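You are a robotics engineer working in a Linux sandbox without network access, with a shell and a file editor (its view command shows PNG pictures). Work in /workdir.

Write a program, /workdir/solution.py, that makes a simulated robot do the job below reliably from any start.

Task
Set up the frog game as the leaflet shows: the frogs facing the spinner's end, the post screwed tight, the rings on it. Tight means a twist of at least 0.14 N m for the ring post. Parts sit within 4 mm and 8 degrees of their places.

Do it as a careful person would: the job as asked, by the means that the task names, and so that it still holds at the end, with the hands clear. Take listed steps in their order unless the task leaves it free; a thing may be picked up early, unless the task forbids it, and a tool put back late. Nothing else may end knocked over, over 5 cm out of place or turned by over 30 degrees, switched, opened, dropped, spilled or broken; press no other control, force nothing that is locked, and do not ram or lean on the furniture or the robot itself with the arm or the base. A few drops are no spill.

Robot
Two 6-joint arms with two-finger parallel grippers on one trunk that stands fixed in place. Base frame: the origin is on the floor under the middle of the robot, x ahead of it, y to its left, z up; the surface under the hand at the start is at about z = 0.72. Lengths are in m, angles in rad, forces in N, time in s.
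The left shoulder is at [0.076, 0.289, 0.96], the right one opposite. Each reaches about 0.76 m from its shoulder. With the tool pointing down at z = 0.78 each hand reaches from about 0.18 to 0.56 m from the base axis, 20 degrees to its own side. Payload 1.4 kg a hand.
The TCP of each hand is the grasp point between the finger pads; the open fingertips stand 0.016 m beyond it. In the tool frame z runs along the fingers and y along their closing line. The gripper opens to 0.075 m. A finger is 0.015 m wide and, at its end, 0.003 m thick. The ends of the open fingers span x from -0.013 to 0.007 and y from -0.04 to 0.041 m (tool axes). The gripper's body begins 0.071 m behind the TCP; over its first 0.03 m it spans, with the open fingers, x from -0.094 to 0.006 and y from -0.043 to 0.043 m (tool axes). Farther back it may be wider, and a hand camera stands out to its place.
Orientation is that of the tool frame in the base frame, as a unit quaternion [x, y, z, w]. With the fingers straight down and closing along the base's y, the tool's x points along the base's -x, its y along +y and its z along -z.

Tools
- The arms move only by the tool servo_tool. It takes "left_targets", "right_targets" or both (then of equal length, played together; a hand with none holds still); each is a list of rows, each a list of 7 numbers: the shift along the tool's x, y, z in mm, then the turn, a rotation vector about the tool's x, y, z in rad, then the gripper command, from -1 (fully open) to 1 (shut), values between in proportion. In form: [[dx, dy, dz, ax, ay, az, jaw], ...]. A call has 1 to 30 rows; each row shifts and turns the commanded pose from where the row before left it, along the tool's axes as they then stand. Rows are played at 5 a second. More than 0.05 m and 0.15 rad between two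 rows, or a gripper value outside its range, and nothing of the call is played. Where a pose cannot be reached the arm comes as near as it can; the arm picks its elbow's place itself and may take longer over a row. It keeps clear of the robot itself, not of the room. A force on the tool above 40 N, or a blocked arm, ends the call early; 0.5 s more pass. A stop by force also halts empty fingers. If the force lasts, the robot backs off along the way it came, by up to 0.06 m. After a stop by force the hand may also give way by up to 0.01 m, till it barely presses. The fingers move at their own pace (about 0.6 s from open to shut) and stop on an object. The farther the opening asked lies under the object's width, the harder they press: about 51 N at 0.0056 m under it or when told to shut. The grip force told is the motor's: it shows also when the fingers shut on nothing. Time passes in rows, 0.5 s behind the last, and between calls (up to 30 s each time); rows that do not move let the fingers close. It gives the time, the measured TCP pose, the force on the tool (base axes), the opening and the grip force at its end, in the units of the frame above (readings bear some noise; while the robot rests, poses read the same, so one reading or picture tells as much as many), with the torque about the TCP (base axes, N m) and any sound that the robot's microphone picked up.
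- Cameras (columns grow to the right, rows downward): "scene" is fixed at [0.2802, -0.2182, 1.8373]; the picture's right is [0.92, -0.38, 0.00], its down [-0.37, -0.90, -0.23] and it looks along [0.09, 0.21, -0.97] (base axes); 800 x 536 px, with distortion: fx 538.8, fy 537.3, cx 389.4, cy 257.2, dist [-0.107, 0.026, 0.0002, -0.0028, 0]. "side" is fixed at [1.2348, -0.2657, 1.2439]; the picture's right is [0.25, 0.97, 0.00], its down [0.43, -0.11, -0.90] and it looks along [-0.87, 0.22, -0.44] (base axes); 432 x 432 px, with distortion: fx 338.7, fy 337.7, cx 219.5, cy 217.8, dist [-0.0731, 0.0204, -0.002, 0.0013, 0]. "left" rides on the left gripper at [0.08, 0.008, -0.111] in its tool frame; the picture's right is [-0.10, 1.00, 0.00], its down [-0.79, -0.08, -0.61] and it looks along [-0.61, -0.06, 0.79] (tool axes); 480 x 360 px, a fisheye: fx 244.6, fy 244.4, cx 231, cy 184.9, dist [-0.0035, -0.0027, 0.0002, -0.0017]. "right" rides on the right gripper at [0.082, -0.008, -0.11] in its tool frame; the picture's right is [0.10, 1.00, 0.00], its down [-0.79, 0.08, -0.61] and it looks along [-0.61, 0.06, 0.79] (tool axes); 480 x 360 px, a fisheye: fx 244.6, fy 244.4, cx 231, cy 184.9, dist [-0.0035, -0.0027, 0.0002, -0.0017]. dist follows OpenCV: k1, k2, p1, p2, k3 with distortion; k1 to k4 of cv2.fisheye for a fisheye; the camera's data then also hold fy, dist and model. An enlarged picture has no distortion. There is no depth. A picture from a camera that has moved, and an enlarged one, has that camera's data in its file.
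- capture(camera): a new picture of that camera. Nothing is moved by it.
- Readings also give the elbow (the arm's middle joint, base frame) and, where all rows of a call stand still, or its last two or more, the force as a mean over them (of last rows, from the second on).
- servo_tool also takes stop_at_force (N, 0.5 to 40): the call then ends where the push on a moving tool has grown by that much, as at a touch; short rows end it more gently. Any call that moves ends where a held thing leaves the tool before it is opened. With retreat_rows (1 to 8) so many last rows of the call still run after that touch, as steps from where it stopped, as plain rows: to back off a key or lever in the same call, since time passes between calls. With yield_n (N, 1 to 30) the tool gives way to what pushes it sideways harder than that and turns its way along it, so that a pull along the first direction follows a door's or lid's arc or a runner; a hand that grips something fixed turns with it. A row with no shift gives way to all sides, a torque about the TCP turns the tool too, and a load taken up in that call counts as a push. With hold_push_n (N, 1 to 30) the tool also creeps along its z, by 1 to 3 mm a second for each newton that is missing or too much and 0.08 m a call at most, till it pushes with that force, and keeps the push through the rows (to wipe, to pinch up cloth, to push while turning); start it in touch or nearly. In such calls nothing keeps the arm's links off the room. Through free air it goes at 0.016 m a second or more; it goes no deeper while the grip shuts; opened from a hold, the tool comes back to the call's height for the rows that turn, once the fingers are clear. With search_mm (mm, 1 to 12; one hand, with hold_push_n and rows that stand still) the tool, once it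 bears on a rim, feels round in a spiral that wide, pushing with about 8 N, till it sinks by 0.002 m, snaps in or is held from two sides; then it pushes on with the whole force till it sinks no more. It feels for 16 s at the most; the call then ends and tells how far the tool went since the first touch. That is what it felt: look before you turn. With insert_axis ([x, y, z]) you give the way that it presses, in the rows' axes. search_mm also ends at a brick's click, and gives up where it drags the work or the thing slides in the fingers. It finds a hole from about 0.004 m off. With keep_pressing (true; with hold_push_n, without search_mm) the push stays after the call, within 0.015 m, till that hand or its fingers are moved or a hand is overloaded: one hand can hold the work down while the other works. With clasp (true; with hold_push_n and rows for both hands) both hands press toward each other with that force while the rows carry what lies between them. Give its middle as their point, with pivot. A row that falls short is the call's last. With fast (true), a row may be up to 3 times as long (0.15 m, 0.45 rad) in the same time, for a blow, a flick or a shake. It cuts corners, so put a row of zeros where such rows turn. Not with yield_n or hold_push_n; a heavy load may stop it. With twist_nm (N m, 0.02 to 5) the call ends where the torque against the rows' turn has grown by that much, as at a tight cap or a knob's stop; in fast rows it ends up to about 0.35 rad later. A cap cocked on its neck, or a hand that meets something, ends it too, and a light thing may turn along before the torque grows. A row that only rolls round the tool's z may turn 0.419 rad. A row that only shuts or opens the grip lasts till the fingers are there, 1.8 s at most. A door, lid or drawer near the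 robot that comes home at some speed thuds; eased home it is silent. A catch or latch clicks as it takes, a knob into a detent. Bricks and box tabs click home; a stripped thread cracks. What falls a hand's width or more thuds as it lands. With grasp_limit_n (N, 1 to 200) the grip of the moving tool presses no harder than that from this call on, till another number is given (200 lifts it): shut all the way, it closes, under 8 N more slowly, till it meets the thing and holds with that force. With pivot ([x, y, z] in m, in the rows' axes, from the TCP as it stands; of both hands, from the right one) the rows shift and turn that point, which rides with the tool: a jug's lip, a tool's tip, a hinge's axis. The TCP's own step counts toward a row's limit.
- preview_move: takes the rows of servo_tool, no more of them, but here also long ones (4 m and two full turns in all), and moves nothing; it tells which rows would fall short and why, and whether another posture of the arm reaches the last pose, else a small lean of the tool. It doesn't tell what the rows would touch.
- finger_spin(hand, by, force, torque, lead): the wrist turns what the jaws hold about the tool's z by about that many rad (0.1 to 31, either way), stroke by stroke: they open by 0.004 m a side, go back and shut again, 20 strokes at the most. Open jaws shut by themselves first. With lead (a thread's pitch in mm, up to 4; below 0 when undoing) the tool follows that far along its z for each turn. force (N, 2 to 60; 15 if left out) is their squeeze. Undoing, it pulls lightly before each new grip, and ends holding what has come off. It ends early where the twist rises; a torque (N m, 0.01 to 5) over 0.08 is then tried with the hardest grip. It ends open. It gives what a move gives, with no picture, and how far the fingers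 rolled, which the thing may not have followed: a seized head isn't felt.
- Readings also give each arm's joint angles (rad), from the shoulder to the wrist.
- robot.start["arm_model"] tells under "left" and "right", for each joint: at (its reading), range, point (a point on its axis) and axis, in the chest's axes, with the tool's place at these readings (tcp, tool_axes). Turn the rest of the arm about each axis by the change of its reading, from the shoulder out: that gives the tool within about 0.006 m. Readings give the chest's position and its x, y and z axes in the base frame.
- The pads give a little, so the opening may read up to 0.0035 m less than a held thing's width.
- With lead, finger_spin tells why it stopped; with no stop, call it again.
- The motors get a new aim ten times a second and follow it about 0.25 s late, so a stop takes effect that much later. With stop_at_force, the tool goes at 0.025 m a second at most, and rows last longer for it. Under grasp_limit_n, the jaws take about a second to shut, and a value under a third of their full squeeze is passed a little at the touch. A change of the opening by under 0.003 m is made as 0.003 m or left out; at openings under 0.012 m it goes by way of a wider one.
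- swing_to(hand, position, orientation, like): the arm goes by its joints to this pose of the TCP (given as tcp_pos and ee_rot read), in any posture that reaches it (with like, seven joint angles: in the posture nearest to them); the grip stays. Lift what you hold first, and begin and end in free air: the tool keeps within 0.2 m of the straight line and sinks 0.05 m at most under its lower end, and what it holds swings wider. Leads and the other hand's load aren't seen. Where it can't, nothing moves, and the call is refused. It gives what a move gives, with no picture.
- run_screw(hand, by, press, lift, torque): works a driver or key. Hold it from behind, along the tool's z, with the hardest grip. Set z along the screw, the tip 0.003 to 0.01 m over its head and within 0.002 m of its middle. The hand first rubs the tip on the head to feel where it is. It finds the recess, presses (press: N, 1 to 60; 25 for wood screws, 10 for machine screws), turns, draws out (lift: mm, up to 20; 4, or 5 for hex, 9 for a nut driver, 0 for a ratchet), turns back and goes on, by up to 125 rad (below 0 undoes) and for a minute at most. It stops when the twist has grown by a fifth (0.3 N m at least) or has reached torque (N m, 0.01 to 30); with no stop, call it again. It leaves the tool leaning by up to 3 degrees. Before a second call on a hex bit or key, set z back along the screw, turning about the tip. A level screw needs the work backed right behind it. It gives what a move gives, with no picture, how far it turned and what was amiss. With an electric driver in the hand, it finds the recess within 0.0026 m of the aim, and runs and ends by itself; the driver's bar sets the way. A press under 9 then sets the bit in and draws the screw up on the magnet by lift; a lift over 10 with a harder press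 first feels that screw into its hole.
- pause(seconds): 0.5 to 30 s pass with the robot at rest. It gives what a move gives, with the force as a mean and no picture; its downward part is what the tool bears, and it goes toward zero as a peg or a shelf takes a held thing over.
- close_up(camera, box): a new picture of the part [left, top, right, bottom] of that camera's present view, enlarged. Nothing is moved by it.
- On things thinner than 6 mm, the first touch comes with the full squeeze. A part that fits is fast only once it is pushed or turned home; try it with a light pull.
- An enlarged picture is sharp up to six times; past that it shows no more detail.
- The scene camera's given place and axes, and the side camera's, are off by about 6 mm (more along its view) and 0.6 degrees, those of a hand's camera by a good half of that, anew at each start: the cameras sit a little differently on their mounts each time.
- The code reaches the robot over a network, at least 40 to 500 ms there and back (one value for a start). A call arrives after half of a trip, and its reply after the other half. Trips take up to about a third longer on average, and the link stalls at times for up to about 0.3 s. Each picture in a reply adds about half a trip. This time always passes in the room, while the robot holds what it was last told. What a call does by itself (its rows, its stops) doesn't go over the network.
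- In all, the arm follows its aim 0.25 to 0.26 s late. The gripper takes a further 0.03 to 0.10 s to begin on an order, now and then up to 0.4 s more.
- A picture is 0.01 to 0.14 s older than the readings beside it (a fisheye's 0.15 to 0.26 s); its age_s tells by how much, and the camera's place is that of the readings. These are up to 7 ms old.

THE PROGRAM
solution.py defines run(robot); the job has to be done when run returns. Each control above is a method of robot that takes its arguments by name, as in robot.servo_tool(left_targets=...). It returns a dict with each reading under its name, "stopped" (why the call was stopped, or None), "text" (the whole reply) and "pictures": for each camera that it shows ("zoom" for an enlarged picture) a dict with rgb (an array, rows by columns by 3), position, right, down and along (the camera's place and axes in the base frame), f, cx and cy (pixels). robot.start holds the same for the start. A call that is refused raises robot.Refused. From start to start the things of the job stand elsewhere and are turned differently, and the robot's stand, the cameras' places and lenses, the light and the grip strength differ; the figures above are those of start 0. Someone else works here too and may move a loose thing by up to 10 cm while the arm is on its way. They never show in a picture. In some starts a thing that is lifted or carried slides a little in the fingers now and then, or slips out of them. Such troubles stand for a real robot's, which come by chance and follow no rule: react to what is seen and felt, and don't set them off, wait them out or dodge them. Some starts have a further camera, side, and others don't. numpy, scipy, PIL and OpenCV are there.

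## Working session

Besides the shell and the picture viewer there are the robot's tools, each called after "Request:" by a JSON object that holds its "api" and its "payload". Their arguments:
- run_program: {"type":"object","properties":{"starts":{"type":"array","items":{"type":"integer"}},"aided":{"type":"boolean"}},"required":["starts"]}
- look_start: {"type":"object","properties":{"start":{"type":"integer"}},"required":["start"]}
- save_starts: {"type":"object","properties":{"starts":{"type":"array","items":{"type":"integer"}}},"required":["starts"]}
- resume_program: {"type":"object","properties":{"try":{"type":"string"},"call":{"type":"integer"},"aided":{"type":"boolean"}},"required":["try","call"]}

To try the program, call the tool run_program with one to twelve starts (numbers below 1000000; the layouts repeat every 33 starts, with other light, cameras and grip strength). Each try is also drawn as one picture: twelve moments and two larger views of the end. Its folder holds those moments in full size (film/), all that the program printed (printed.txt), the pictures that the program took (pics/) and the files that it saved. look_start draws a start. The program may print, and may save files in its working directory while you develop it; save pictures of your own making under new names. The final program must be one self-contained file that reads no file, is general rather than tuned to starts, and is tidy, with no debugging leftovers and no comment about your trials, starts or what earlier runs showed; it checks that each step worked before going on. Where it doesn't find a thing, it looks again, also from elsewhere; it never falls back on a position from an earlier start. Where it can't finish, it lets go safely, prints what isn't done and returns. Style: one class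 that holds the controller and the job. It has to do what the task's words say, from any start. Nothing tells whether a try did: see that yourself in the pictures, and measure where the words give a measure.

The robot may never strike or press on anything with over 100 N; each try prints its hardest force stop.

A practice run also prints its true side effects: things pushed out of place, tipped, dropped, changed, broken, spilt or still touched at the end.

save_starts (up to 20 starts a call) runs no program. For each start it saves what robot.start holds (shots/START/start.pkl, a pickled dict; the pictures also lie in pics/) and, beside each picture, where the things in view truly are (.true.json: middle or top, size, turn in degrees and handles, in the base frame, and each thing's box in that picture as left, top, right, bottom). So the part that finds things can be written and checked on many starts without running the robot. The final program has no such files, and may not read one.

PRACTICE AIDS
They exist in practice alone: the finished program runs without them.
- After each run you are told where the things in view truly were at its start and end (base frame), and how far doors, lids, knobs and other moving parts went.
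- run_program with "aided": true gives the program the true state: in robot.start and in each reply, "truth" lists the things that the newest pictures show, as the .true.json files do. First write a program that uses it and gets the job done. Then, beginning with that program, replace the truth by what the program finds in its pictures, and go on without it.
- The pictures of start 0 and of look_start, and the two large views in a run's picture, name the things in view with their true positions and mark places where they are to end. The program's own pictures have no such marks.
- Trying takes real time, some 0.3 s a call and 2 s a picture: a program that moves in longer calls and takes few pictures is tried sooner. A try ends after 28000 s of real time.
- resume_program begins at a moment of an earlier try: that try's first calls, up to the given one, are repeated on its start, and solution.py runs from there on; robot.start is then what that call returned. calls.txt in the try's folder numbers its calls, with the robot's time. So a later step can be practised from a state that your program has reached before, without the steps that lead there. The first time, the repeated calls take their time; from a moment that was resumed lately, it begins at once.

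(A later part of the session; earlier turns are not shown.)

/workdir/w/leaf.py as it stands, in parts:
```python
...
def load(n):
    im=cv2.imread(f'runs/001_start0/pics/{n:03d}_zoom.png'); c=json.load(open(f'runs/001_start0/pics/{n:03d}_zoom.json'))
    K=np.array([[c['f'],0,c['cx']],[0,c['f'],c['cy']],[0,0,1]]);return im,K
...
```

```bash
cd /workdir; cat > w/mont.py <<'E'
import cv2,sys,numpy as np
def mont(files,out,cols,scale=1.0,label=True):
    ims=[cv2.imread(f) if isinstance(f,str) else f for f in files]
    h=max(i.shape[0] for i in ims);w=max(i.shape[1] for i in ims)
    h=int(h*scale);w=int(w*scale)
    rows=(len(ims)+cols-1)//cols
    M=np.zeros((rows*h,cols*w,3),np.uint8)
    for k,i in enumerate(ims):
        i=cv2.resize(i,(int(i.shape[1]*scale),int(i.shape[0]*scale)),interpolation=cv2.INTER_AREA if scale<1 else cv2.INTER_CUBIC)
        if label and isinstance(files[k],str): cv2.putText(i,files[k][-32:],(4,14),0,0.45,(0,255,255),1)
        M[k//cols*h:k//cols*h+i.shape[0],k%cols*w:k%cols*w+i.shape[1]]=i
    cv2.imwrite(out,M)
if __name__=='__main__':
    mont(sys.argv[4:],sys.argv[1],int(sys.argv[2]),float(sys.argv[3]))
E
ls shots/1/pics; python3 w/mont.py w/m1.png 2 1 shots/{1,2,3,4,5,6}/pics/000_scene.png;python3 w/mont.py w/m2.png 2 1 shots/{7,8,9,10,11,0}/pics/000_scene.png; cat shots/1/pics/000_scene.true.json; for i in $(seq 0 11); do cat shots/$i/pics/000_scene.json; echo; done
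```

```text
000_left.json
000_left.png
000_left.true.json
000_right.json
000_right.png
000_right.true.json
000_scene.json
000_scene.png
000_scene.true.json
000_side.json
000_side.png
000_side.true.json
{"time_s": 0.0, "things": [{"name": "green game deck", "centre": [0.506, 0.348, 0.76], "size": [0.24, 0.2, 0.036], "yaw": -82.0, "tilt": 0, "foot_top_z": [0.742, 0.778], "box": [277, 260, 385, 368]}, {"name": "blue lane divider", "centre": [0.601, -0.109, 0.748], "size": [0.182, 0.006, 0.044], "yaw": -5.0, "tilt": 0, "foot_top_z": [0.726, 0.77], "box": [409, 170, 446, 220]}, {"name": "red side board", "centre": [0.595, -0.185, 0.763], "size": [0.13, 0.006, 0.075], "yaw": -5.0, "tilt": 0, "foot_top_z": [0.726, 0.801], "box": [433, 159, 460, 201]}, {"name": "blue lane divider", "centre": [0.598, -0.147, 0.748], "size": [0.182, 0.006, 0.044], "yaw": -5.0, "tilt": 0, "foot_top_z": [0.726, 0.77], "box": [419, 164, 456, 213]}, {"name": "red side board", "centre": [0.591, -0.223, 0.763], "size": [0.13, 0.006, 0.075], "yaw": -5.0, "tilt": 0, "foot_top_z": [0.726, 0.801], "box": [441, 153, 469, 194]}, {"name": "yellow back board", "centre": [0.588, -0.261, 0.783], "size": [0.17, 0.006, 0.115], "yaw": -5.0, "tilt": 0, "foot_top_z": [0.726, 0.841], "box": [446, 141, 486, 193]}, {"name": "game leg", "centre": [0.283, 0.402, 0.77], "size": [0.018, 0.018, 0.09], "yaw": -92.0, "tilt": 0, "foot_top_z": [0.725, 0.815], "box": [359, 381, 370, 392]}, {"name": "game leg", "centre": [0.282, 0.35, 0.77], "size": [0.018, 0.018, 0.09], "yaw": -92.0, "tilt": 0, "foot_top_z": [0.725, 0.815], "box": [375, 369, 385, 379]}, {"name": "game leg", "centre": [0.28, 0.298, 0.77], "size": [0.018, 0.018, 0.09], "yaw": -92.0, "tilt": 0, "foot_top_z": [0.725, 0.815], "box": [390, 358, 400, 367]}, {"name": "game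 leg", "centre": [0.279, 0.246, 0.77], "size": [0.018, 0.018, 0.09], "yaw": -92.0, "tilt": 0, "foot_top_z": [0.725, 0.815], "box": [404, 346, 415, 355]}, {"name": "large brass frog", "centre": [0.308, -0.32, 0.749], "size": [0.044, 0.05, 0.058], "yaw": -48.0, "tilt": 0, "foot_top_z": [0.72, 0.778], "box": [527, 214, 548, 232]}, {"name": "small brass frog", "centre": [0.353, -0.15, 0.742], "size": [0.03, 0.034, 0.043], "yaw": 170.0, "tilt": 0, "foot_top_z": [0.72, 0.763], "box": [482, 239, 496, 253]}, {"name": "small brass frog", "centre": [0.291, -0.396, 0.742], "size": [0.03, 0.034, 0.043], "yaw": 120.0, "tilt": 0, "foot_top_z": [0.72, 0.763], "box": [549, 206, 563, 219]}, {"name": "paddle spinner", "centre": [0.404, -0.356, 0.73], "size": [0.054, 0.021, 0.021], "yaw": -172.0, "tilt": 0, "foot_top_z": [0.72, 0.741], "box": [521, 194, 530, 201]}, {"name": "brass throwing ring", "centre": [0.449, -0.219, 0.724], "size": [0.029, 0.029, 0.009], "yaw": -43.0, "tilt": 0, "foot_top_z": [0.72, 0.729], "box": [479, 207, 489, 216]}, {"name": "brass throwing ring", "centre": [0.498, -0.402, 0.724], "size": [0.029, 0.029, 0.009], "yaw": -103.0, "tilt": 0, "foot_top_z": [0.72, 0.729], "box": [506, 163, 517, 173]}]}{"position": [0.2802, -0.2182, 1.8373], "right": [0.9246, -0.3809, 0.0], "down": [-0.3707, -0.8997, -0.2303], "along": [0.0877, 0.213, -0.9731], "f": 538.8, "cx": 389.4, "cy": 257.2, "fy": 537.3, "dist": [-0.107, 0.026, 0.0002, -0.0028, 0], "model": "radial", "age_s": 0.082}
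{"position": [0.2967, 0.3056, 1.8301], "right": [-0.6539, -0.7566, 0.0], "down": [-0.7325, 0.6331, -0.2504], "along": [0.1895, -0.1638, -0.9681], "f": 374.5, "cx": 389.4, "cy": 257.2, "fy": 373.5, "dist": [-0.107, 0.026, 0.0002, -0.0028, 0], "model": "radial", "age_s": 0.113}
{"position": [0.0109, 0.3795, 2.1561], "right": [-0.6005, -0.7997, 0.0], "down": [-0.7272, 0.5461, -0.4158], "along": [0.3325, -0.2497, -0.9094], "f": 682.0, "cx": 389.4, "cy": 257.2, "fy": 680.0, "dist": [-0.107, 0.026, 0.0002, -0.0028, 0], "model": "radial", "age_s": 0.086}
{"position": [0.1432, 0.276, 1.8628], "right": [-0.5836, -0.8121, 0.0], "down": [-0.7888, 0.5669, -0.2374], "along": [0.1928, -0.1385, -0.9714], "f": 485.3, "cx": 389.4, "cy": 257.2, "fy": 483.9, "dist": [-0.107, 0.026, 0.0002, -0.0028, 0], "model": "radial", "age_s": 0.069}
{"position": [0.1479, 0.066, 2.2059], "right": [-0.2148, -0.9767, 0.0], "down": [-0.9597, 0.2111, -0.1854], "along": [0.1811, -0.0398, -0.9827], "f": 682.0, "cx": 389.4, "cy": 257.2, "fy": 680.0, "dist": [-0.107, 0.026, 0.0002, -0.0028, 0], "model": "radial", "age_s": 0.037}
{"position": [0.145, 0.4379, 2.1699], "right": [-0.7351, -0.6779, 0.0], "down": [-0.644, 0.6983, -0.3125], "along": [0.2119, -0.2297, -0.9499], "f": 682.0, "cx": 389.4, "cy": 257.2, "fy": 680.0, "dist": [-0.107, 0.026, 0.0002, -0.0028, 0], "model": "radial", "age_s": 0.095}
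{"position": [0.6242, 0.2226, 1.8302], "right": [-0.5598, 0.8286, 0.0], "down": [0.8105, 0.5475, -0.2082], "along": [-0.1725, -0.1166, -0.9781], "f": 461.9, "cx": 389.4, "cy": 257.2, "fy": 460.6, "dist": [-0.107, 0.026, 0.0002, -0.0028, 0], "model": "radial", "age_s": 0.047}
{"position": [0.1076, 0.1178, 2.2116], "right": [-0.2141, -0.9768, 0.0], "down": [-0.9372, 0.2054, -0.282], "along": [0.2755, -0.0604, -0.9594], "f": 682.0, "cx": 389.4, "cy": 257.2, "fy": 680.0, "dist": [-0.107, 0.026, 0.0002, -0.0028, 0], "model": "radial", "age_s": 0.023}
{"position": [0.1235, 0.1576, 2.2342], "right": [-0.3891, -0.9212, 0.0], "down": [-0.9076, 0.3833, -0.1711], "along": [0.1576, -0.0666, -0.9853], "f": 682.0, "cx": 389.4, "cy": 257.2, "fy": 680.0, "dist": [-0.107, 0.026, 0.0002, -0.0028, 0], "model": "radial", "age_s": 0.065}
{"position": [0.6304, 0.0507, 1.8482], "right": [-0.3364, 0.9417, 0.0], "down": [0.9115, 0.3256, -0.2513], "along": [-0.2367, -0.0845, -0.9679], "f": 475.1, "cx": 389.4, "cy": 257.2, "fy": 473.8, "dist": [-0.107, 0.026, 0.0002, -0.0028, 0], "model": "radial", "age_s": 0.04}
{"position": [0.2502, 0.0736, 1.8609], "right": [-0.4639, -0.8859, 0.0], "down": [-0.8644, 0.4527, -0.2188], "along": [0.1938, -0.1015, -0.9758], "f": 558.2, "cx": 389.4, "cy": 257.2, "fy": 556.6, "dist": [-0.107, 0.026, 0.0002, -0.0028, 0], "model": "radial", "age_s": 0.039}
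{"position": [0.6823, -0.0217, 1.83], "right": [-0.0787, 0.9969, 0.0], "down": [0.98, 0.0774, -0.1834], "along": [-0.1829, -0.0144, -0.983], "f": 550.2, "cx": 389.4, "cy": 257.2, "fy": 548.7, "dist": [-0.107, 0.026, 0.0002, -0.0028, 0], "model": "radial", "age_s": 0.115}
```

View /workdir/w/m1.png

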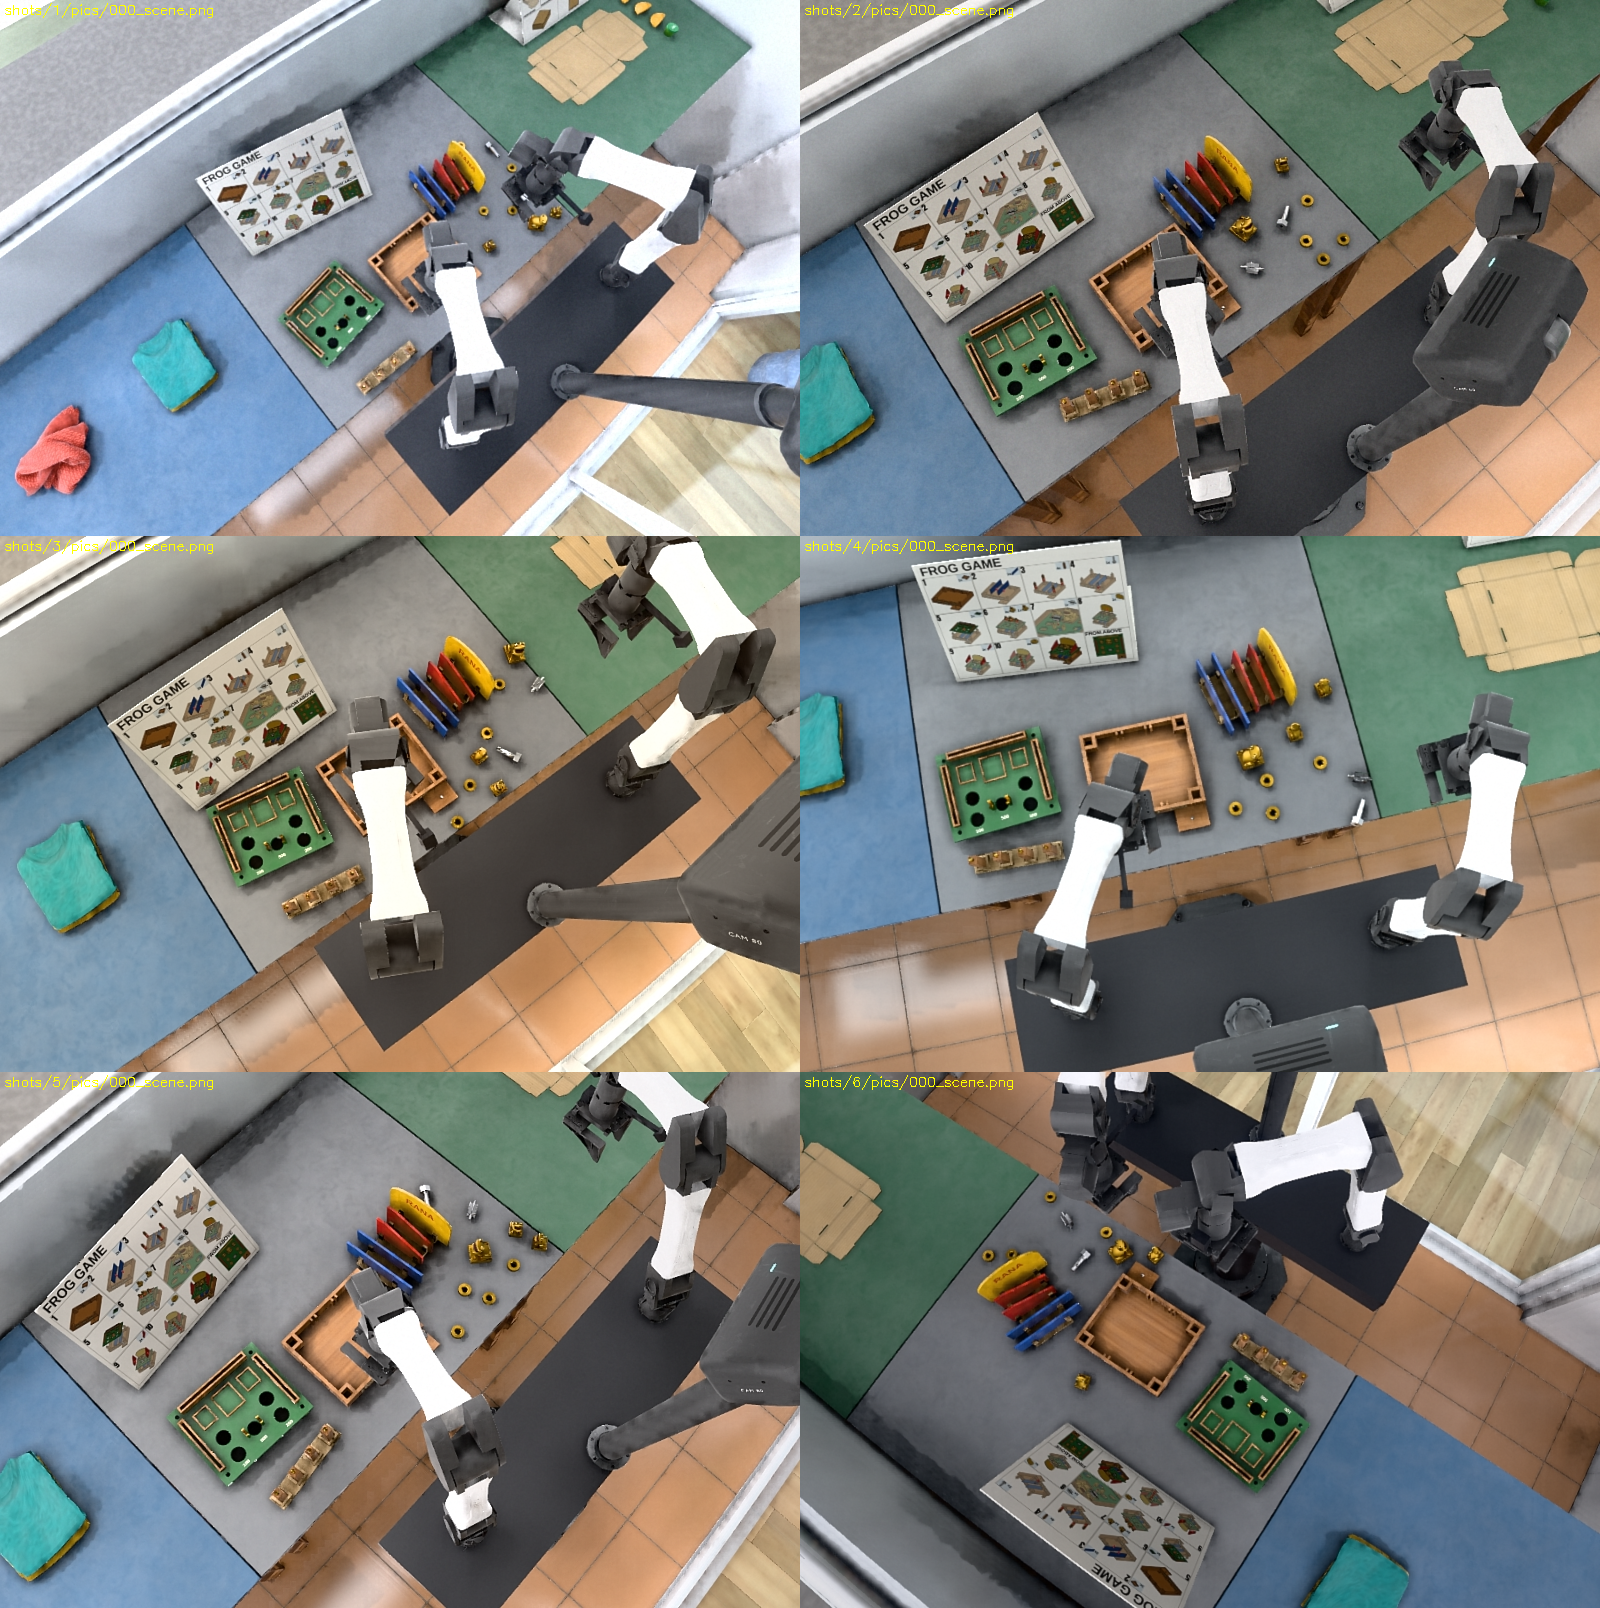

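View /workdir/w/m2.png

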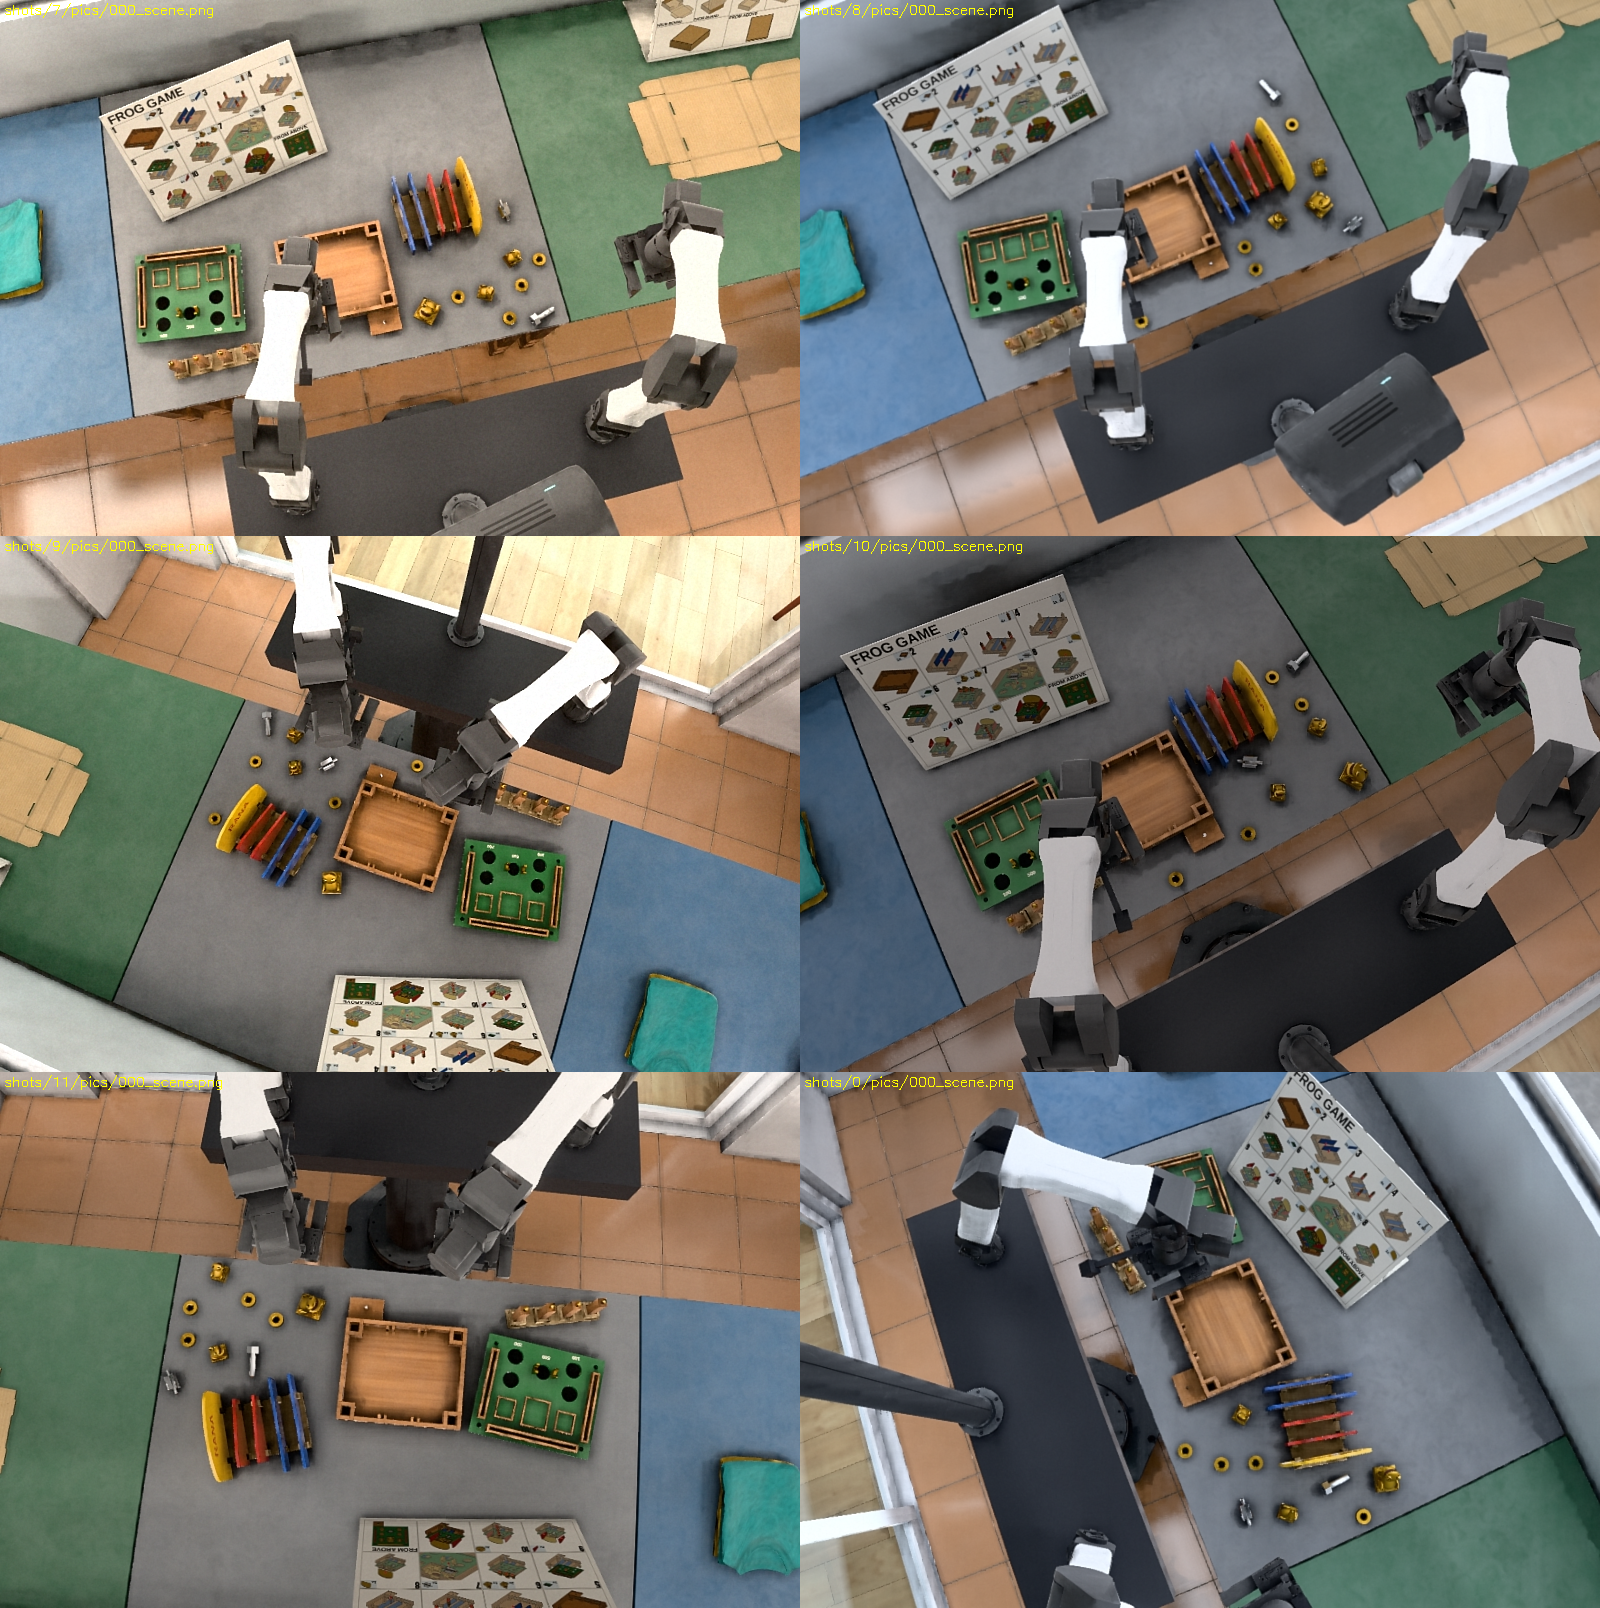

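```bash
cd /workdir; python3 - <<'E'
import json,glob,pickle
for i in range(12):
    seen={}
    for c in ('scene','left','right','side'):
        try: t=json.load(open(f'shots/{i}/pics/000_{c}.true.json'))
        except: continue
        for o in t['things']: seen[(o['name'],tuple(o['centre']))]=o
    s=pickle.load(open(f'shots/{i}/start.pkl','rb'))
    print(i,len(seen),s['left_tcp_pos'],s['right_tcp_pos'],list(s['pictures']),s['chest position'])
    print('   ',[(o['name'][:9],o['centre'][:2],o['yaw']) for o in seen.values() if o['name'][:4] in('gree','yell','red ')])
    sz={(o['name'],tuple(o['size'])) for o in seen.values()}
    if i==0: sz0=sz
    print('   ',sz-sz0)
E
cat > solution.py <<'E'
import time,os,sys,numpy as np
def run(robot):
    print(os.getcwd(),os.listdir('.'),sys.path, os.cpu_count(), os.path.exists('/workdir/w/mont.py'))
    def sh(r,t):
        print('---',round(time.time()-t,2),list(r.get('pictures',{})));print(r['text'])
    t=time.time();r=robot.servo_tool(left_targets=[[0,0,0,0,0,0,-1]]);sh(r,t)
    print(r.keys())
    for row in ([-20,0,0,0,0,0,-1],[-1,0,0,0,0,0,-1],[-1,0,0,0,0,0,-1],[-1,0,0,0,0,0,-1],[1,0,0,0,0,0,-1],[1,0,0,0,0,0,-1],[1,0,0,0,0,0,-1],[0,0,0,0,0,0,-1],[0,0,0,0,0,0,-1],[20,0,0,0,0,0,-1]):
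        t=time.time();r=robot.servo_tool(left_targets=[row]);print(row,round(time.time()-t,2),r['clock'],r['left_tcp_pos'],r['left_ee_rot'],r['left_contact_force'],r['left_joint angles'],list(r.get('pictures',{})))
    t=time.time();r=robot.pause(seconds=1);sh(r,t)
    t=time.time();r=robot.capture(camera='left');sh(r,t)
    t=time.time();r=robot.close_up(camera='left',box=[140,60,340,210]);sh(r,t)
    print({k:v for k,v in r['pictures']['zoom'].items() if k!='rgb'},r['pictures']['zoom']['rgb'].shape)
    t=time.time();r=robot.close_up(camera='left',box=[0,0,480,360]);sh(r,t)
    print({k:v for k,v in r['pictures']['zoom'].items() if k!='rgb'},r['pictures']['zoom']['rgb'].shape)
    t=time.time();r=robot.close_up(camera='left',box=[300,100,380,160]);sh(r,t)
    print({k:v for k,v in r['pictures']['zoom'].items() if k!='rgb'},r['pictures']['zoom']['rgb'].shape)
    t=time.time();r=robot.preview_move(left_targets=[[-400,0,0,0,0,0,-1]]);sh(r,t)
    t=time.time();r=robot.swing_to(hand='left',position=[0.35,0.2,0.95],orientation=[0,1,0,0]);sh(r,t)
    t=time.time();r=robot.servo_tool(left_targets=[[0,0,0,0,0,0,-1]]*30);sh(r,t)
E
```

```text
0 16 [0.322, 0.0873, 0.9426] [0.2523, -0.4756, 0.9866] ['scene', 'right', 'left', 'side'] [-0.0002, -0.0, 0.9599]
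    [('green gam', [0.474, 0.294], -96.0), ('red side ', [0.538, -0.245], -13.0), ('red side ', [0.529, -0.282], -13.0), ('yellow ba', [0.521, -0.319], -13.0)]
    set()
1 16 [0.3137, 0.1167, 0.9426] [0.3318, -0.2117, 0.9659] ['scene', 'right', 'left', 'side'] [0.0, 0.0001, 0.9599]
    [('green gam', [0.506, 0.348], -82.0), ('red side ', [0.595, -0.185], -5.0), ('red side ', [0.591, -0.223], -5.0), ('yellow ba', [0.588, -0.261], -5.0)]
    set()
2 16 [0.2894, 0.166, 0.9919] [0.2646, -0.4567, 0.9939] ['scene', 'right', 'left', 'side'] [0.0, 0.0001, 0.96]
    [('green gam', [0.556, 0.415], -95.0), ('red side ', [0.639, -0.128], 1.0), ('red side ', [0.639, -0.166], 1.0), ('yellow ba', [0.64, -0.204], 1.0)]
    set()
3 16 [0.2865, 0.1675, 1.0133] [0.29, -0.4202, 1.0047] ['scene', 'right', 'left', 'side'] [0.0001, 0.0, 0.9599]
    [('green gam', [0.452, 0.384], -99.0), ('red side ', [0.492, -0.155], 4.0), ('red side ', [0.495, -0.193], 4.0), ('yellow ba', [0.498, -0.231], 4.0)]
    set()
4 16 [0.3001, 0.1482, 0.9738] [0.276, -0.4422, 0.998] ['scene', 'right', 'left', 'side'] [0.0, -0.0, 0.9599]
    [('green gam', [0.541, 0.416], -86.0), ('red side ', [0.647, -0.165], 13.0), ('red side ', [0.655, -0.202], 13.0), ('yellow ba', [0.664, -0.239], 13.0)]
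    set()
5 16 [0.3501, 0.1772, 0.9418] [0.3526, -0.4932, 0.943] ['scene', 'right', 'left', 'side'] [-0.0001, -0.0001, 0.9598]
    [('green gam', [0.56, 0.436], -93.0), ('red side ', [0.578, -0.081], 5.0), ('red side ', [0.581, -0.119], 5.0), ('yellow ba', [0.585, -0.157], 5.0)]
    set()
6 16 [0.2646, 0.0638, 0.9953] [0.287, -0.1705, 0.9881] ['scene', 'right', 'left', 'side'] [-0.0001, 0.0001, 0.9601]
    [('green gam', [0.549, 0.32], -96.0), ('red side ', [0.589, -0.264], -20.0), ('red side ', [0.576, -0.299], -20.0), ('yellow ba', [0.563, -0.335], -20.0)]
    set()
7 16 [0.3326, 0.2139, 0.9426] [0.2824, -0.4313, 0.9876] ['scene', 'right', 'left', 'side'] [0.0001, 0.0002, 0.9599]
    [('green gam', [0.532, 0.475], -95.0), ('red side ', [0.609, -0.104], 3.0), ('red side ', [0.611, -0.142], 3.0), ('yellow ba', [0.613, -0.18], 3.0)]
    set()
8 16 [0.348, 0.1854, 0.942] [0.348, -0.4993, 0.9429] ['scene', 'right', 'left', 'side'] [0.0, 0.0003, 0.9601]
    [('green gam', [0.495, 0.414], -101.0), ('red side ', [0.49, -0.137], 4.0), ('red side ', [0.492, -0.175], 4.0), ('yellow ba', [0.495, -0.213], 4.0)]
    set()
9 16 [0.3178, 0.0986, 0.9428] [0.2943, -0.1579, 1.0046] ['scene', 'right', 'left', 'side'] [0.0001, 0.0002, 0.9601]
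    [('green gam', [0.49, 0.29], -80.0), ('red side ', [0.555, -0.276], -10.0), ('red side ', [0.548, -0.314], -10.0), ('yellow ba', [0.542, -0.351], -10.0)]
    set()
10 16 [0.3672, 0.1467, 0.9428] [0.305, -0.5494, 0.9423] ['scene', 'right', 'left', 'side'] [-0.0001, -0.0002, 0.96]
    [('green gam', [0.542, 0.307], -90.0), ('red side ', [0.574, -0.18], 0.0), ('red side ', [0.574, -0.218], 0.0), ('yellow ba', [0.575, -0.256], 0.0)]
    set()
11 16 [0.3217, 0.0876, 0.943] [0.3354, -0.2072, 0.9634] ['scene', 'right', 'left', 'side'] [0.0, 0.0001, 0.96]
    [('green gam', [0.576, 0.27], -99.0), ('red side ', [0.687, -0.266], 17.0), ('red side ', [0.698, -0.302], 17.0), ('yellow ba', [0.709, -0.339], 17.0)]
    set()
```

Request:
{"api": "run_program", "payload": {"starts": [0]}}

```text
start 0: the program ran to its end; ended at 21 s after 19 calls; force stops 0; side effects: none; picture: runs/003_start0/film.png
truly, at the start (base frame, m): green game deck middle [0.474, 0.294, 0.76], turned -96.0 degrees; blue lane divider middle [0.555, -0.171, 0.748], turned -13.0 degrees; red side board middle [0.538, -0.245, 0.763], turned -13.0 degrees; blue lane divider middle [0.546, -0.208, 0.748], turned -13.0 degrees; red side board middle [0.529, -0.282, 0.763], turned -13.0 degrees; yellow back board middle [0.521, -0.319, 0.783], turned -13.0 degrees; game leg middle [0.284, 0.327, 0.77], turned -82.0 degrees; game leg middle [0.291, 0.275, 0.77], turned -82.0 degrees; game leg middle [0.298, 0.224, 0.77], turned -82.0 degrees; game leg middle [0.305, 0.172, 0.77], turned -82.0 degrees; large brass frog middle [0.628, -0.41, 0.749], turned 162.0 degrees; small brass frog middle [0.416, -0.392, 0.742], turned 47.0 degrees; small brass frog middle [0.408, -0.178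, 0.742], turned -52.0 degrees; paddle spinner middle [0.341, -0.357, 0.73], turned -96.0 degrees; brass throwing ring middle [0.332, -0.254, 0.724], turned -20.0 degrees; brass throwing ring middle [0.554, -0.459, 0.724], turned -103.0 degrees
truly, at the end (base frame, m): green game deck middle [0.474, 0.294, 0.76], turned -96.0 degrees; blue lane divider middle [0.555, -0.171, 0.748], turned -13.0 degrees; red side board middle [0.538, -0.245, 0.763], turned -13.0 degrees; blue lane divider middle [0.546, -0.208, 0.748], turned -13.0 degrees; red side board middle [0.529, -0.282, 0.763], turned -13.0 degrees; yellow back board middle [0.521, -0.319, 0.783], turned -13.0 degrees; game leg middle [0.284, 0.327, 0.77], turned -82.0 degrees; game leg middle [0.291, 0.275, 0.77], turned -82.0 degrees; game leg middle [0.298, 0.224, 0.77], turned -82.0 degrees; game leg middle [0.305, 0.172, 0.77], turned -82.0 degrees; large brass frog middle [0.628, -0.41, 0.749], turned 162.0 degrees; small brass frog middle [0.416, -0.392, 0.742], turned 47.0 degrees; small brass frog middle [0.408, -0.178, 0.742], turned -52.0 degrees; paddle spinner middle [0.341, -0.357, 0.73], turned -96.0 degrees; brass throwing ring middle [0.332, -0.254, 0.724], turned -20.0 degrees; brass throwing ring middle [0.554, -0.459, 0.724], turned -103.0 degrees
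 -0.7924]), 'f': 498.5, 'cx': 215.2, 'cy': 364.1, 'age_s': 0.252} (480, 480, 3)
--- 1.15 ['zoom']
0.46 times; it has an f, cx and cy of its own
{'position': array([0.2422, 0.0973, 1.0533]), 'right': array([ 0.1037,  0.9946, -0.0051]), 'down': array([ 0.7883, -0.0791,  0.6101]), 'along': array([ 0.6064, -0.0673, -0.7924]), 'f': 111.9, 'cx': 239.8, 'cy': 239.8, 'age_s': 0.237} (480, 480, 3)
--- 1.07 ['zoom']
4.41 times; it has an f, cx and cy of its own
{'position': array([0.2422, 0.0973, 1.0533]), 'right': array([ 0.1038,  0.9946, -0.0051]), 'down': array([ 0.7883, -0.0791,  0.6101]), 'along': array([ 0.6064, -0.0673, -0.7924]), 'f': 1078.7, 'cx': -314.2, 'cy': 522.9, 'age_s': 0.236} (480, 480, 3)
--- 0.43 []
left hand would fall short: row 1 (row 1: joint 4 at its end (1 is at the shoulder); short by 0.284 m and 0.0 rad; no clear posture reaches the last pose from here)
--- 1.11 []
clock: 14.3
left_tcp_pos: [0.3511, 0.1987, 0.9485]
left_ee_rot: [-0.002, 1.0, 0.001, -0.002]
left_contact_force: [3.8, -1.6, 1.4]
left_moment: [0.02, 0.01, 0.08]
left_gripper_width: 0.0749
left_grip_force: 0.0
left_joint angles: [0.293, 0.307, 0.0, 1.595, 1.243, 1.573, 0.297]
left_elbow: [0.156, 0.271, 1.212]
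right_tcp_pos: [0.2528, -0.4751, 0.9866]
right_ee_rot: [-0.001, 1.0, -0.008, -0.001]
right_contact_force: [0.0, 0.4, -0.3]
right_moment: [0.03, 0.0, 0.0]
right_gripper_width: 0.0749
right_grip_force: 0.0
right_joint angles: [-0.63, 0.077, 0.0, 1.719, 1.337, 1.583, -0.632]
right_elbow: [0.093, -0.3242, 1.223]
chest position: [-0.0002, -0.0, 0.9599]
chest axes: [[1.0, 0.0, 0.0], [0.0, 1.0, 0.0], [0.0, 0.0, 1.0]]
--- 3.91 []
clock: 21.0
left_tcp_pos: [0.3512, 0.1998, 0.9483]
left_ee_rot: [-0.004, 1.0, 0.002, -0.003]
left_contact_force: [1.6, -0.2, -0.2]
left_mean force: [1.51, -0.56, 0.42]
left_moment: [0.03, -0.04, 0.01]
left_gripper_width: 0.0749
left_grip_force: 0.1
left_joint angles: [0.29, 0.307, 0.0, 1.595, 1.244, 1.573, 0.297]
left_elbow: [0.156, 0.271, 1.212]
right_tcp_pos: [0.2527, -0.4753, 0.9866]
right_ee_rot: [-0.001, 1.0, -0.007, -0.001]
right_contact_force: [-0.3, -0.6, 0.4]
right_mean force: [0.04, -0.04, -0.11]
right_moment: [0.0, 0.03, 0.02]
right_gripper_width: 0.0749
right_grip_force: 0.1
right_joint angles: [-0.63, 0.077, 0.0, 1.719, 1.337, 1.583, -0.632]
right_elbow: [0.093, -0.3242, 1.223]
left joints allow a turn about the tool's z of: [2.443, -1.745]
chest position: [-0.0002, -0.0, 0.9599]
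chest axes: [[1.0, 0.0, 0.0], [0.0, 1.0, 0.0], [0.0, 0.0, 1.0]]
```

```bash
cd /workdir; cat runs/003_start0/printed.txt | head -75 | cut -c1-330; ls runs/003_start0/pics | head -50; cat runs/003_start0/calls.txt
```

```text
--- 0.74 []
clock: 0.9
left_tcp_pos: [0.3221, 0.0874, 0.9426]
left_ee_rot: [0.003, 1.0, -0.005, 0.002]
left_contact_force: [0.4, 0.1, -0.1]
left_mean force: [-0.32, 0.11, -0.3]
left_moment: [-0.02, 0.0, 0.05]
left_gripper_width: 0.0749
left_grip_force: 0.1
left_joint angles: [0.604, 0.386, 0.0, 1.51, 1.237, 1.564, 0.6]
left_elbow: [0.1579, 0.2319, 1.205]
right_tcp_pos: [0.2526, -0.4754, 0.9866]
right_ee_rot: [-0.001, 1.0, -0.008, -0.001]
right_contact_force: [-0.5, -0.4, -0.4]
right_mean force: [-0.25, 0.0, -0.07]
right_moment: [0.0, 0.02, 0.04]
right_gripper_width: 0.0749
right_grip_force: 0.1
right_joint angles: [-0.632, 0.077, 0.0, 1.719, 1.337, 1.583, -0.632]
right_elbow: [0.093, -0.3242, 1.223]
left joints allow a turn about the tool's z of: [2.793, -1.396]
chest position: [-0.0002, -0.0, 0.9599]
chest axes: [[1.0, 0.0, 0.0], [0.0, 1.0, 0.0], [0.0, 0.0, 1.0]]
dict_keys(['stopped', 'text', 'clock', 'left_tcp_pos', 'left_ee_rot', 'left_contact_force', 'left_mean force', 'left_moment', 'left_gripper_width', 'left_grip_force', 'left_joint angles', 'left_elbow', 'right_tcp_pos', 'right_ee_rot', 'right_contact_force', 'right_mean force', 'right_moment', 'right_gripper_width', 'right_grip_f
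[-20, 0, 0, 0, 0, 0, -1] 0.71 1.8 [0.3411, 0.0866, 0.9432] [0.003, 1.0, -0.006, 0.003] [-3.5, 1.5, -2.1] [0.579, 0.447, 0.0, 1.422, 1.26, 1.564, 0.574] []
[-1, 0, 0, 0, 0, 0, -1] 0.69 2.7 [0.3425, 0.087, 0.9437] [0.002, 1.0, -0.006, 0.004] [-2.3, 1.5, -1.0] [0.576, 0.45, 0.0, 1.415, 1.264, 1.564, 0.572] []
[-1, 0, 0, 0, 0, 0, -1] 0.65 3.6 [0.3434, 0.0863, 0.9433] [0.002, 1.0, -0.006, 0.004] [-0.6, 0.2, -0.8] [0.576, 0.454, 0.0, 1.41, 1.264, 1.564, 0.572] []
[-1, 0, 0, 0, 0, 0, -1] 0.68 4.5 [0.3449, 0.0868, 0.9429] [0.002, 1.0, -0.006, 0.004] [-1.2, 0.2, -0.5] [0.572, 0.457, 0.0, 1.407, 1.264, 1.566, 0.569] []
[1, 0, 0, 0, 0, 0, -1] 0.66 5.4 [0.344, 0.0866, 0.9431] [0.003, 1.0, -0.006, 0.003] [-0.5, 0.4, -0.2] [0.574, 0.457, 0.0, 1.407, 1.265, 1.566, 0.571] []
[1, 0, 0, 0, 0, 0, -1] 1.87 6.3 [0.3439, 0.0863, 0.9432] [0.003, 1.0, -0.006, 0.003] [0.2, -0.7, 0.1] [0.576, 0.457, 0.0, 1.405, 1.265, 1.564, 0.571] []
[1, 0, 0, 0, 0, 0, -1] 0.68 7.2 [0.3431, 0.0866, 0.9423] [0.003, 1.0, -0.005, 0.002] [1.3, -0.3, 1.2] [0.576, 0.457, 0.0, 1.41, 1.265, 1.564, 0.571] []
[0, 0, 0, 0, 0, 0, -1] 0.64 8.1 [0.343, 0.0866, 0.9423] [0.003, 1.0, -0.005, 0.002] [0.4, -1.4, 0.0] [0.576, 0.457, 0.0, 1.41, 1.265, 1.564, 0.571] []
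[0, 0, 0, 0, 0, 0, -1] 0.7 9.0 [0.343, 0.0866, 0.9423] [0.003, 1.0, -0.005, 0.002] [0.2, 0.0, 0.1] [0.576, 0.457, 0.0, 1.41, 1.265, 1.564, 0.571] []
[20, 0, 0, 0, 0, 0, -1] 0.71 9.9 [0.3233, 0.0885, 0.9422] [0.003, 1.0, -0.003, -0.001] [2.6, -1.5, 0.2] [0.6, 0.394, 0.0, 1.501, 1.244, 1.564, 0.595] []
--- 1.2 []
clock: 11.6
left_tcp_pos: [0.323, 0.0886, 0.9422]
left_ee_rot: [0.003, 1.0, -0.003, -0.002]
left_contact_force: [2.1, -1.4, 1.4]
left_mean force: [1.89, -0.96, 0.69]
left_moment: [0.03, 0.02, -0.02]
left_gripper_width: 0.0749
left_grip_force: 0.1
left_joint angles: [0.6, 0.394, 0.0, 1.501, 1.246, 1.564, 0.593]
left_elbow: [0.1599, 0.231, 1.204]
right_tcp_pos: [0.2525, -0.4755, 0.9866]
right_ee_rot: [0.0, 1.0, -0.008, -0.001]
right_contact_force: [-0.3, -0.1, 0.2]
right_mean force: [0.11, 0.15, 0.1]
right_moment: [0.0, 0.0, 0.01]
right_gripper_width: 0.0749
right_grip_force: 0.1
right_joint angles: [-0.632, 0.077, 0.0, 1.719, 1.337, 1.583, -0.632]
right_elbow: [0.093, -0.3242, 1.223]
chest position: [-0.0002, -0.0, 0.9599]
chest axes: [[1.0, 0.0, 0.0], [0.0, 1.0, 0.0], [0.0, 0.0, 1.0]]
--- 1.82 ['left']
taken
--- 1.26 ['zoom']
2.04 times; it has an f, cx and cy of its own
{'position': array([0.2422, 0.0973, 1.0533]), 'right': array([ 0.1037,  0.9946, -0.0051]), 'down': array([ 0.7883, -0.079 ,  0.6101]), 'along': array([ 0.6064, -0.0673, -0.7924]), 'f': 498.5, 'cx': 215.2, 'cy': 364.1, 'age_s': 0.252} (480, 480, 3)
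--- 1.15 ['zoom']
0.46 times; it has an f, cx and cy of its own
{'position': array([0.2422, 0.0973, 1.0533]), 'right': array([ 0.1037,  0.9946, -0.0051]), 'down': array([ 0.7883, -0.0791,  0.6101]), 'along': array([ 0.6064, -0.0673, -0.7924]), 'f': 111.9, 'cx': 239.8, 'cy': 239.8, 'age_s': 0.237} (480, 480, 3)
--- 1.07 ['zoom']
4.41 times; it has an f, cx and cy of its own
{'position': array([0.2422, 0.0973, 1.0533]), 'right': array([ 0.1038,  0.9946, -0.0051]), 'down': array([ 0.7883, -0.0791,  0.6101]), 'along': array([ 0.6064, -0.0673, -0.7924]), 'f': 1078.7, 'cx': -314.2, 'cy': 522.9, 'age_s': 0.236} (480, 480, 3)
--- 0.43 []
left hand would fall short: row 1 (row 1: joint 4 at its end (1 is at the shoulder); short by 0.284 m and 0.0 rad; no clear posture reaches the last pose from here)
--- 1.11 []
clock: 14.3
left_tcp_pos: [0.3511, 0.1987, 0.9485]
left_ee_rot: [-0.002, 1.0, 0.001, -0.002]
left_contact_force: [3.8, -1.6, 1.4]
000_left.json
000_left.png
000_right.json
000_right.png
000_scene.json
000_scene.png
000_side.json
000_side.png
015_left.json
015_left.png
016_zoom.json
016_zoom.png
017_zoom.json
017_zoom.png
018_zoom.json
018_zoom.png
1 0.9 s servo_tool
2 1.8 s servo_tool
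3 2.7 s servo_tool
4 3.6 s servo_tool
5 4.5 s servo_tool
6 5.4 s servo_tool
7 6.3 s servo_tool
8 7.2 s servo_tool
9 8.1 s servo_tool
10 9.0 s servo_tool
11 9.9 s servo_tool
12 11.6 s pause
13 11.8 s capture
14 12.3 s close_up
15 12.6 s close_up
16 12.9 s close_up
17 13.2 s preview_move
18 14.3 s swing_to
19 21.0 s servo_tool
```

```bash
cd /workdir; mkdir -p dev; cat > dev/base.py <<'E'
import numpy as np, cv2, pickle, time
from scipy.spatial.transform import Rotation as Rot
DOWN=np.diag([-1.,1,-1])
def rz(a): return Rot.from_rotvec([0,0,a]).as_matrix()
def ry(a): return Rot.from_rotvec([0,a,0]).as_matrix()
def rx(a): return Rot.from_rotvec([a,0,0]).as_matrix()
class Dev:
    def __init__(s,robot):
        s.r=robot; s.last=robot.start; s.jaw={'left':-1,'right':-1}; s.log=[]
    def pose(s,h):
        return np.array(s.last[h+'_tcp_pos']),Rot.from_quat(s.last[h+'_ee_rot']).as_matrix()
    def rows(s,p0,R0,p,R,jaw,step=0.04,turn=0.14):
        rv=Rot.from_matrix(R0.T@R).as_rotvec()
        n=int(max(1,np.ceil(np.linalg.norm(p-p0)/step),np.ceil(np.linalg.norm(rv)/turn)))
        out=[];Rc=R0
        for i in range(n):
            out.append([*(Rc.T@(p-p0)/n*1000),*(rv/n),jaw]); Rc=Rc@Rot.from_rotvec(rv/n).as_matrix()
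        return [[float(v) for v in r] for r in out]
    def move(s,h,p,R=None,jaw=None,step=0.04,**kw):
        p0,R0=s.pose(h)
        if R is None:R=R0
        if jaw is not None:s.jaw[h]=jaw
        rows=s.rows(p0,R0,np.array(p,float),R,s.jaw[h],step)
        for i in range(0,len(rows),30):
            s.last=s.r.servo_tool(**{h+'_targets':rows[i:i+30]},**kw)
            if s.last['stopped']: print('stopped',s.last['stopped']);break
        p1,R1=s.pose(h)
        e=np.linalg.norm(p1-p)
        if e>0.006: print('short',h,np.round(p,3),np.round(p1,3))
        return s.last
    def zoom(s,cam,box,tag=''):
        r=s.r.close_up(camera=cam,box=[float(b) for b in box]); z=r['pictures']['zoom']
        s.log.append(dict(cam=cam,tag=tag,pic=z,read={k:v for k,v in s.last.items() if k not in('pictures','text')},truth=r.get('truth')))
        return z
    def cap(s,cam,tag=''):
        r=s.r.capture(camera=cam); z=r['pictures'][cam]
        s.log.append(dict(cam=cam,tag=tag,pic=z,read={k:v for k,v in s.last.items() if k not in('pictures','text')},truth=r.get('truth')))
        return z
    def aim(s,h,target,dist,yaw,tilt):
        """tool pose whose camera looks at target from dist"""
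        R=rz(yaw)@ry(tilt)@DOWN
        cam=np.array([0.081,0.008 if h=='left' else -0.008,-0.11])
        d=np.array([-0.30,0,0.954])
        p=np.array(target)-R@(cam+d*dist)
        return p,R
    def save(s): pickle.dump(s.log,open('log.pkl','wb'))
E
cat > solution.py <<'E'
import sys; sys.path.insert(0,'/workdir/dev')
from base import *
def run(robot):
    d=Dev(robot)
    d.move('left',[0.3,0.45,1.0],DOWN)
    def look(h,t,dist,yaw,tilt,half,tag):
        p,R=d.aim(h,t,dist,np.radians(yaw),np.radians(tilt)); d.move(h,p,R); d.last=robot.pause(seconds=0.5)
        d.zoom(h,[231-half,95-half,231+half,95+half] if half<=95 else [231-half,0,231+half,2*half],tag)
    d.zoom('scene',[350,180,510,340],'tray')
    d.cap('scene')
    tray=[0.47,0.0,0.74]
    look('right',tray,0.33,0,0,110,'tray')
    d.cap('right')
    d.zoom('side',[130,60,310,300],'hand')
    look('right',tray,0.33,45,-15,110,'tray')
    look('right',[0.39,-0.09,0.74],0.22,0,0,50,'tray tab')
    look('right',[0.39,-0.09,0.74],0.22,60,-15,50,'tray tab')
    look('right',[0.56,-0.06,0.74],0.22,0,0,60,'tray corner')
    look('right',[0.56,-0.06,0.74],0.22,40,-20,60,'tray corner')
    look('right',[0.54,-0.245,0.76],0.34,0,0,90,'rack')
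    look('right',[0.54,-0.245,0.76],0.34,70,-20,90,'rack')
    look('right',[0.54,-0.245,0.76],0.34,-70,-20,90,'rack')
    for t,tag in (([0.628,-0.41,0.74],'large'),([0.416,-0.392,0.74],'small'),([0.341,-0.357,0.73],'spin'),([0.332,-0.254,0.724],'ring'),([0.52,-0.385,0.73],'post')):
        for yaw,tilt in ((0,10),(-80,-15)):
            look('right',t,0.25 if tag in('large','post') else 0.21,yaw,tilt,45,tag)
    d.move('right',[0.3,-0.45,1.0],DOWN)
    d.save()
    deck=[0.474,0.294,0.75]
    look('left',deck,0.33,0,0,110,'deck')
    look('left',deck,0.33,-60,-15,110,'deck')
    look('left',deck,0.33,60,-15,110,'deck')
    look('left',[0.425,0.3,0.76],0.22,0,0,50,'bracket')
    look('left',[0.425,0.3,0.76],0.22,-70,-20,50,'bracket')
    look('left',[0.54,0.2,0.76],0.22,0,0,60,'deck corner')
    look('left',[0.54,0.2,0.76],0.22,-60,-20,60,'deck corner')
    look('left',[0.295,0.25,0.77],0.28,0,0,90,'legs')
    look('left',[0.295,0.25,0.77],0.28,-70,-20,90,'legs')
    d.move('left',[0.3,0.5,1.0],DOWN)
    d.zoom('scene',[320,60,460,190],'deck')
    d.save()
E
```

```text
(no output)
```

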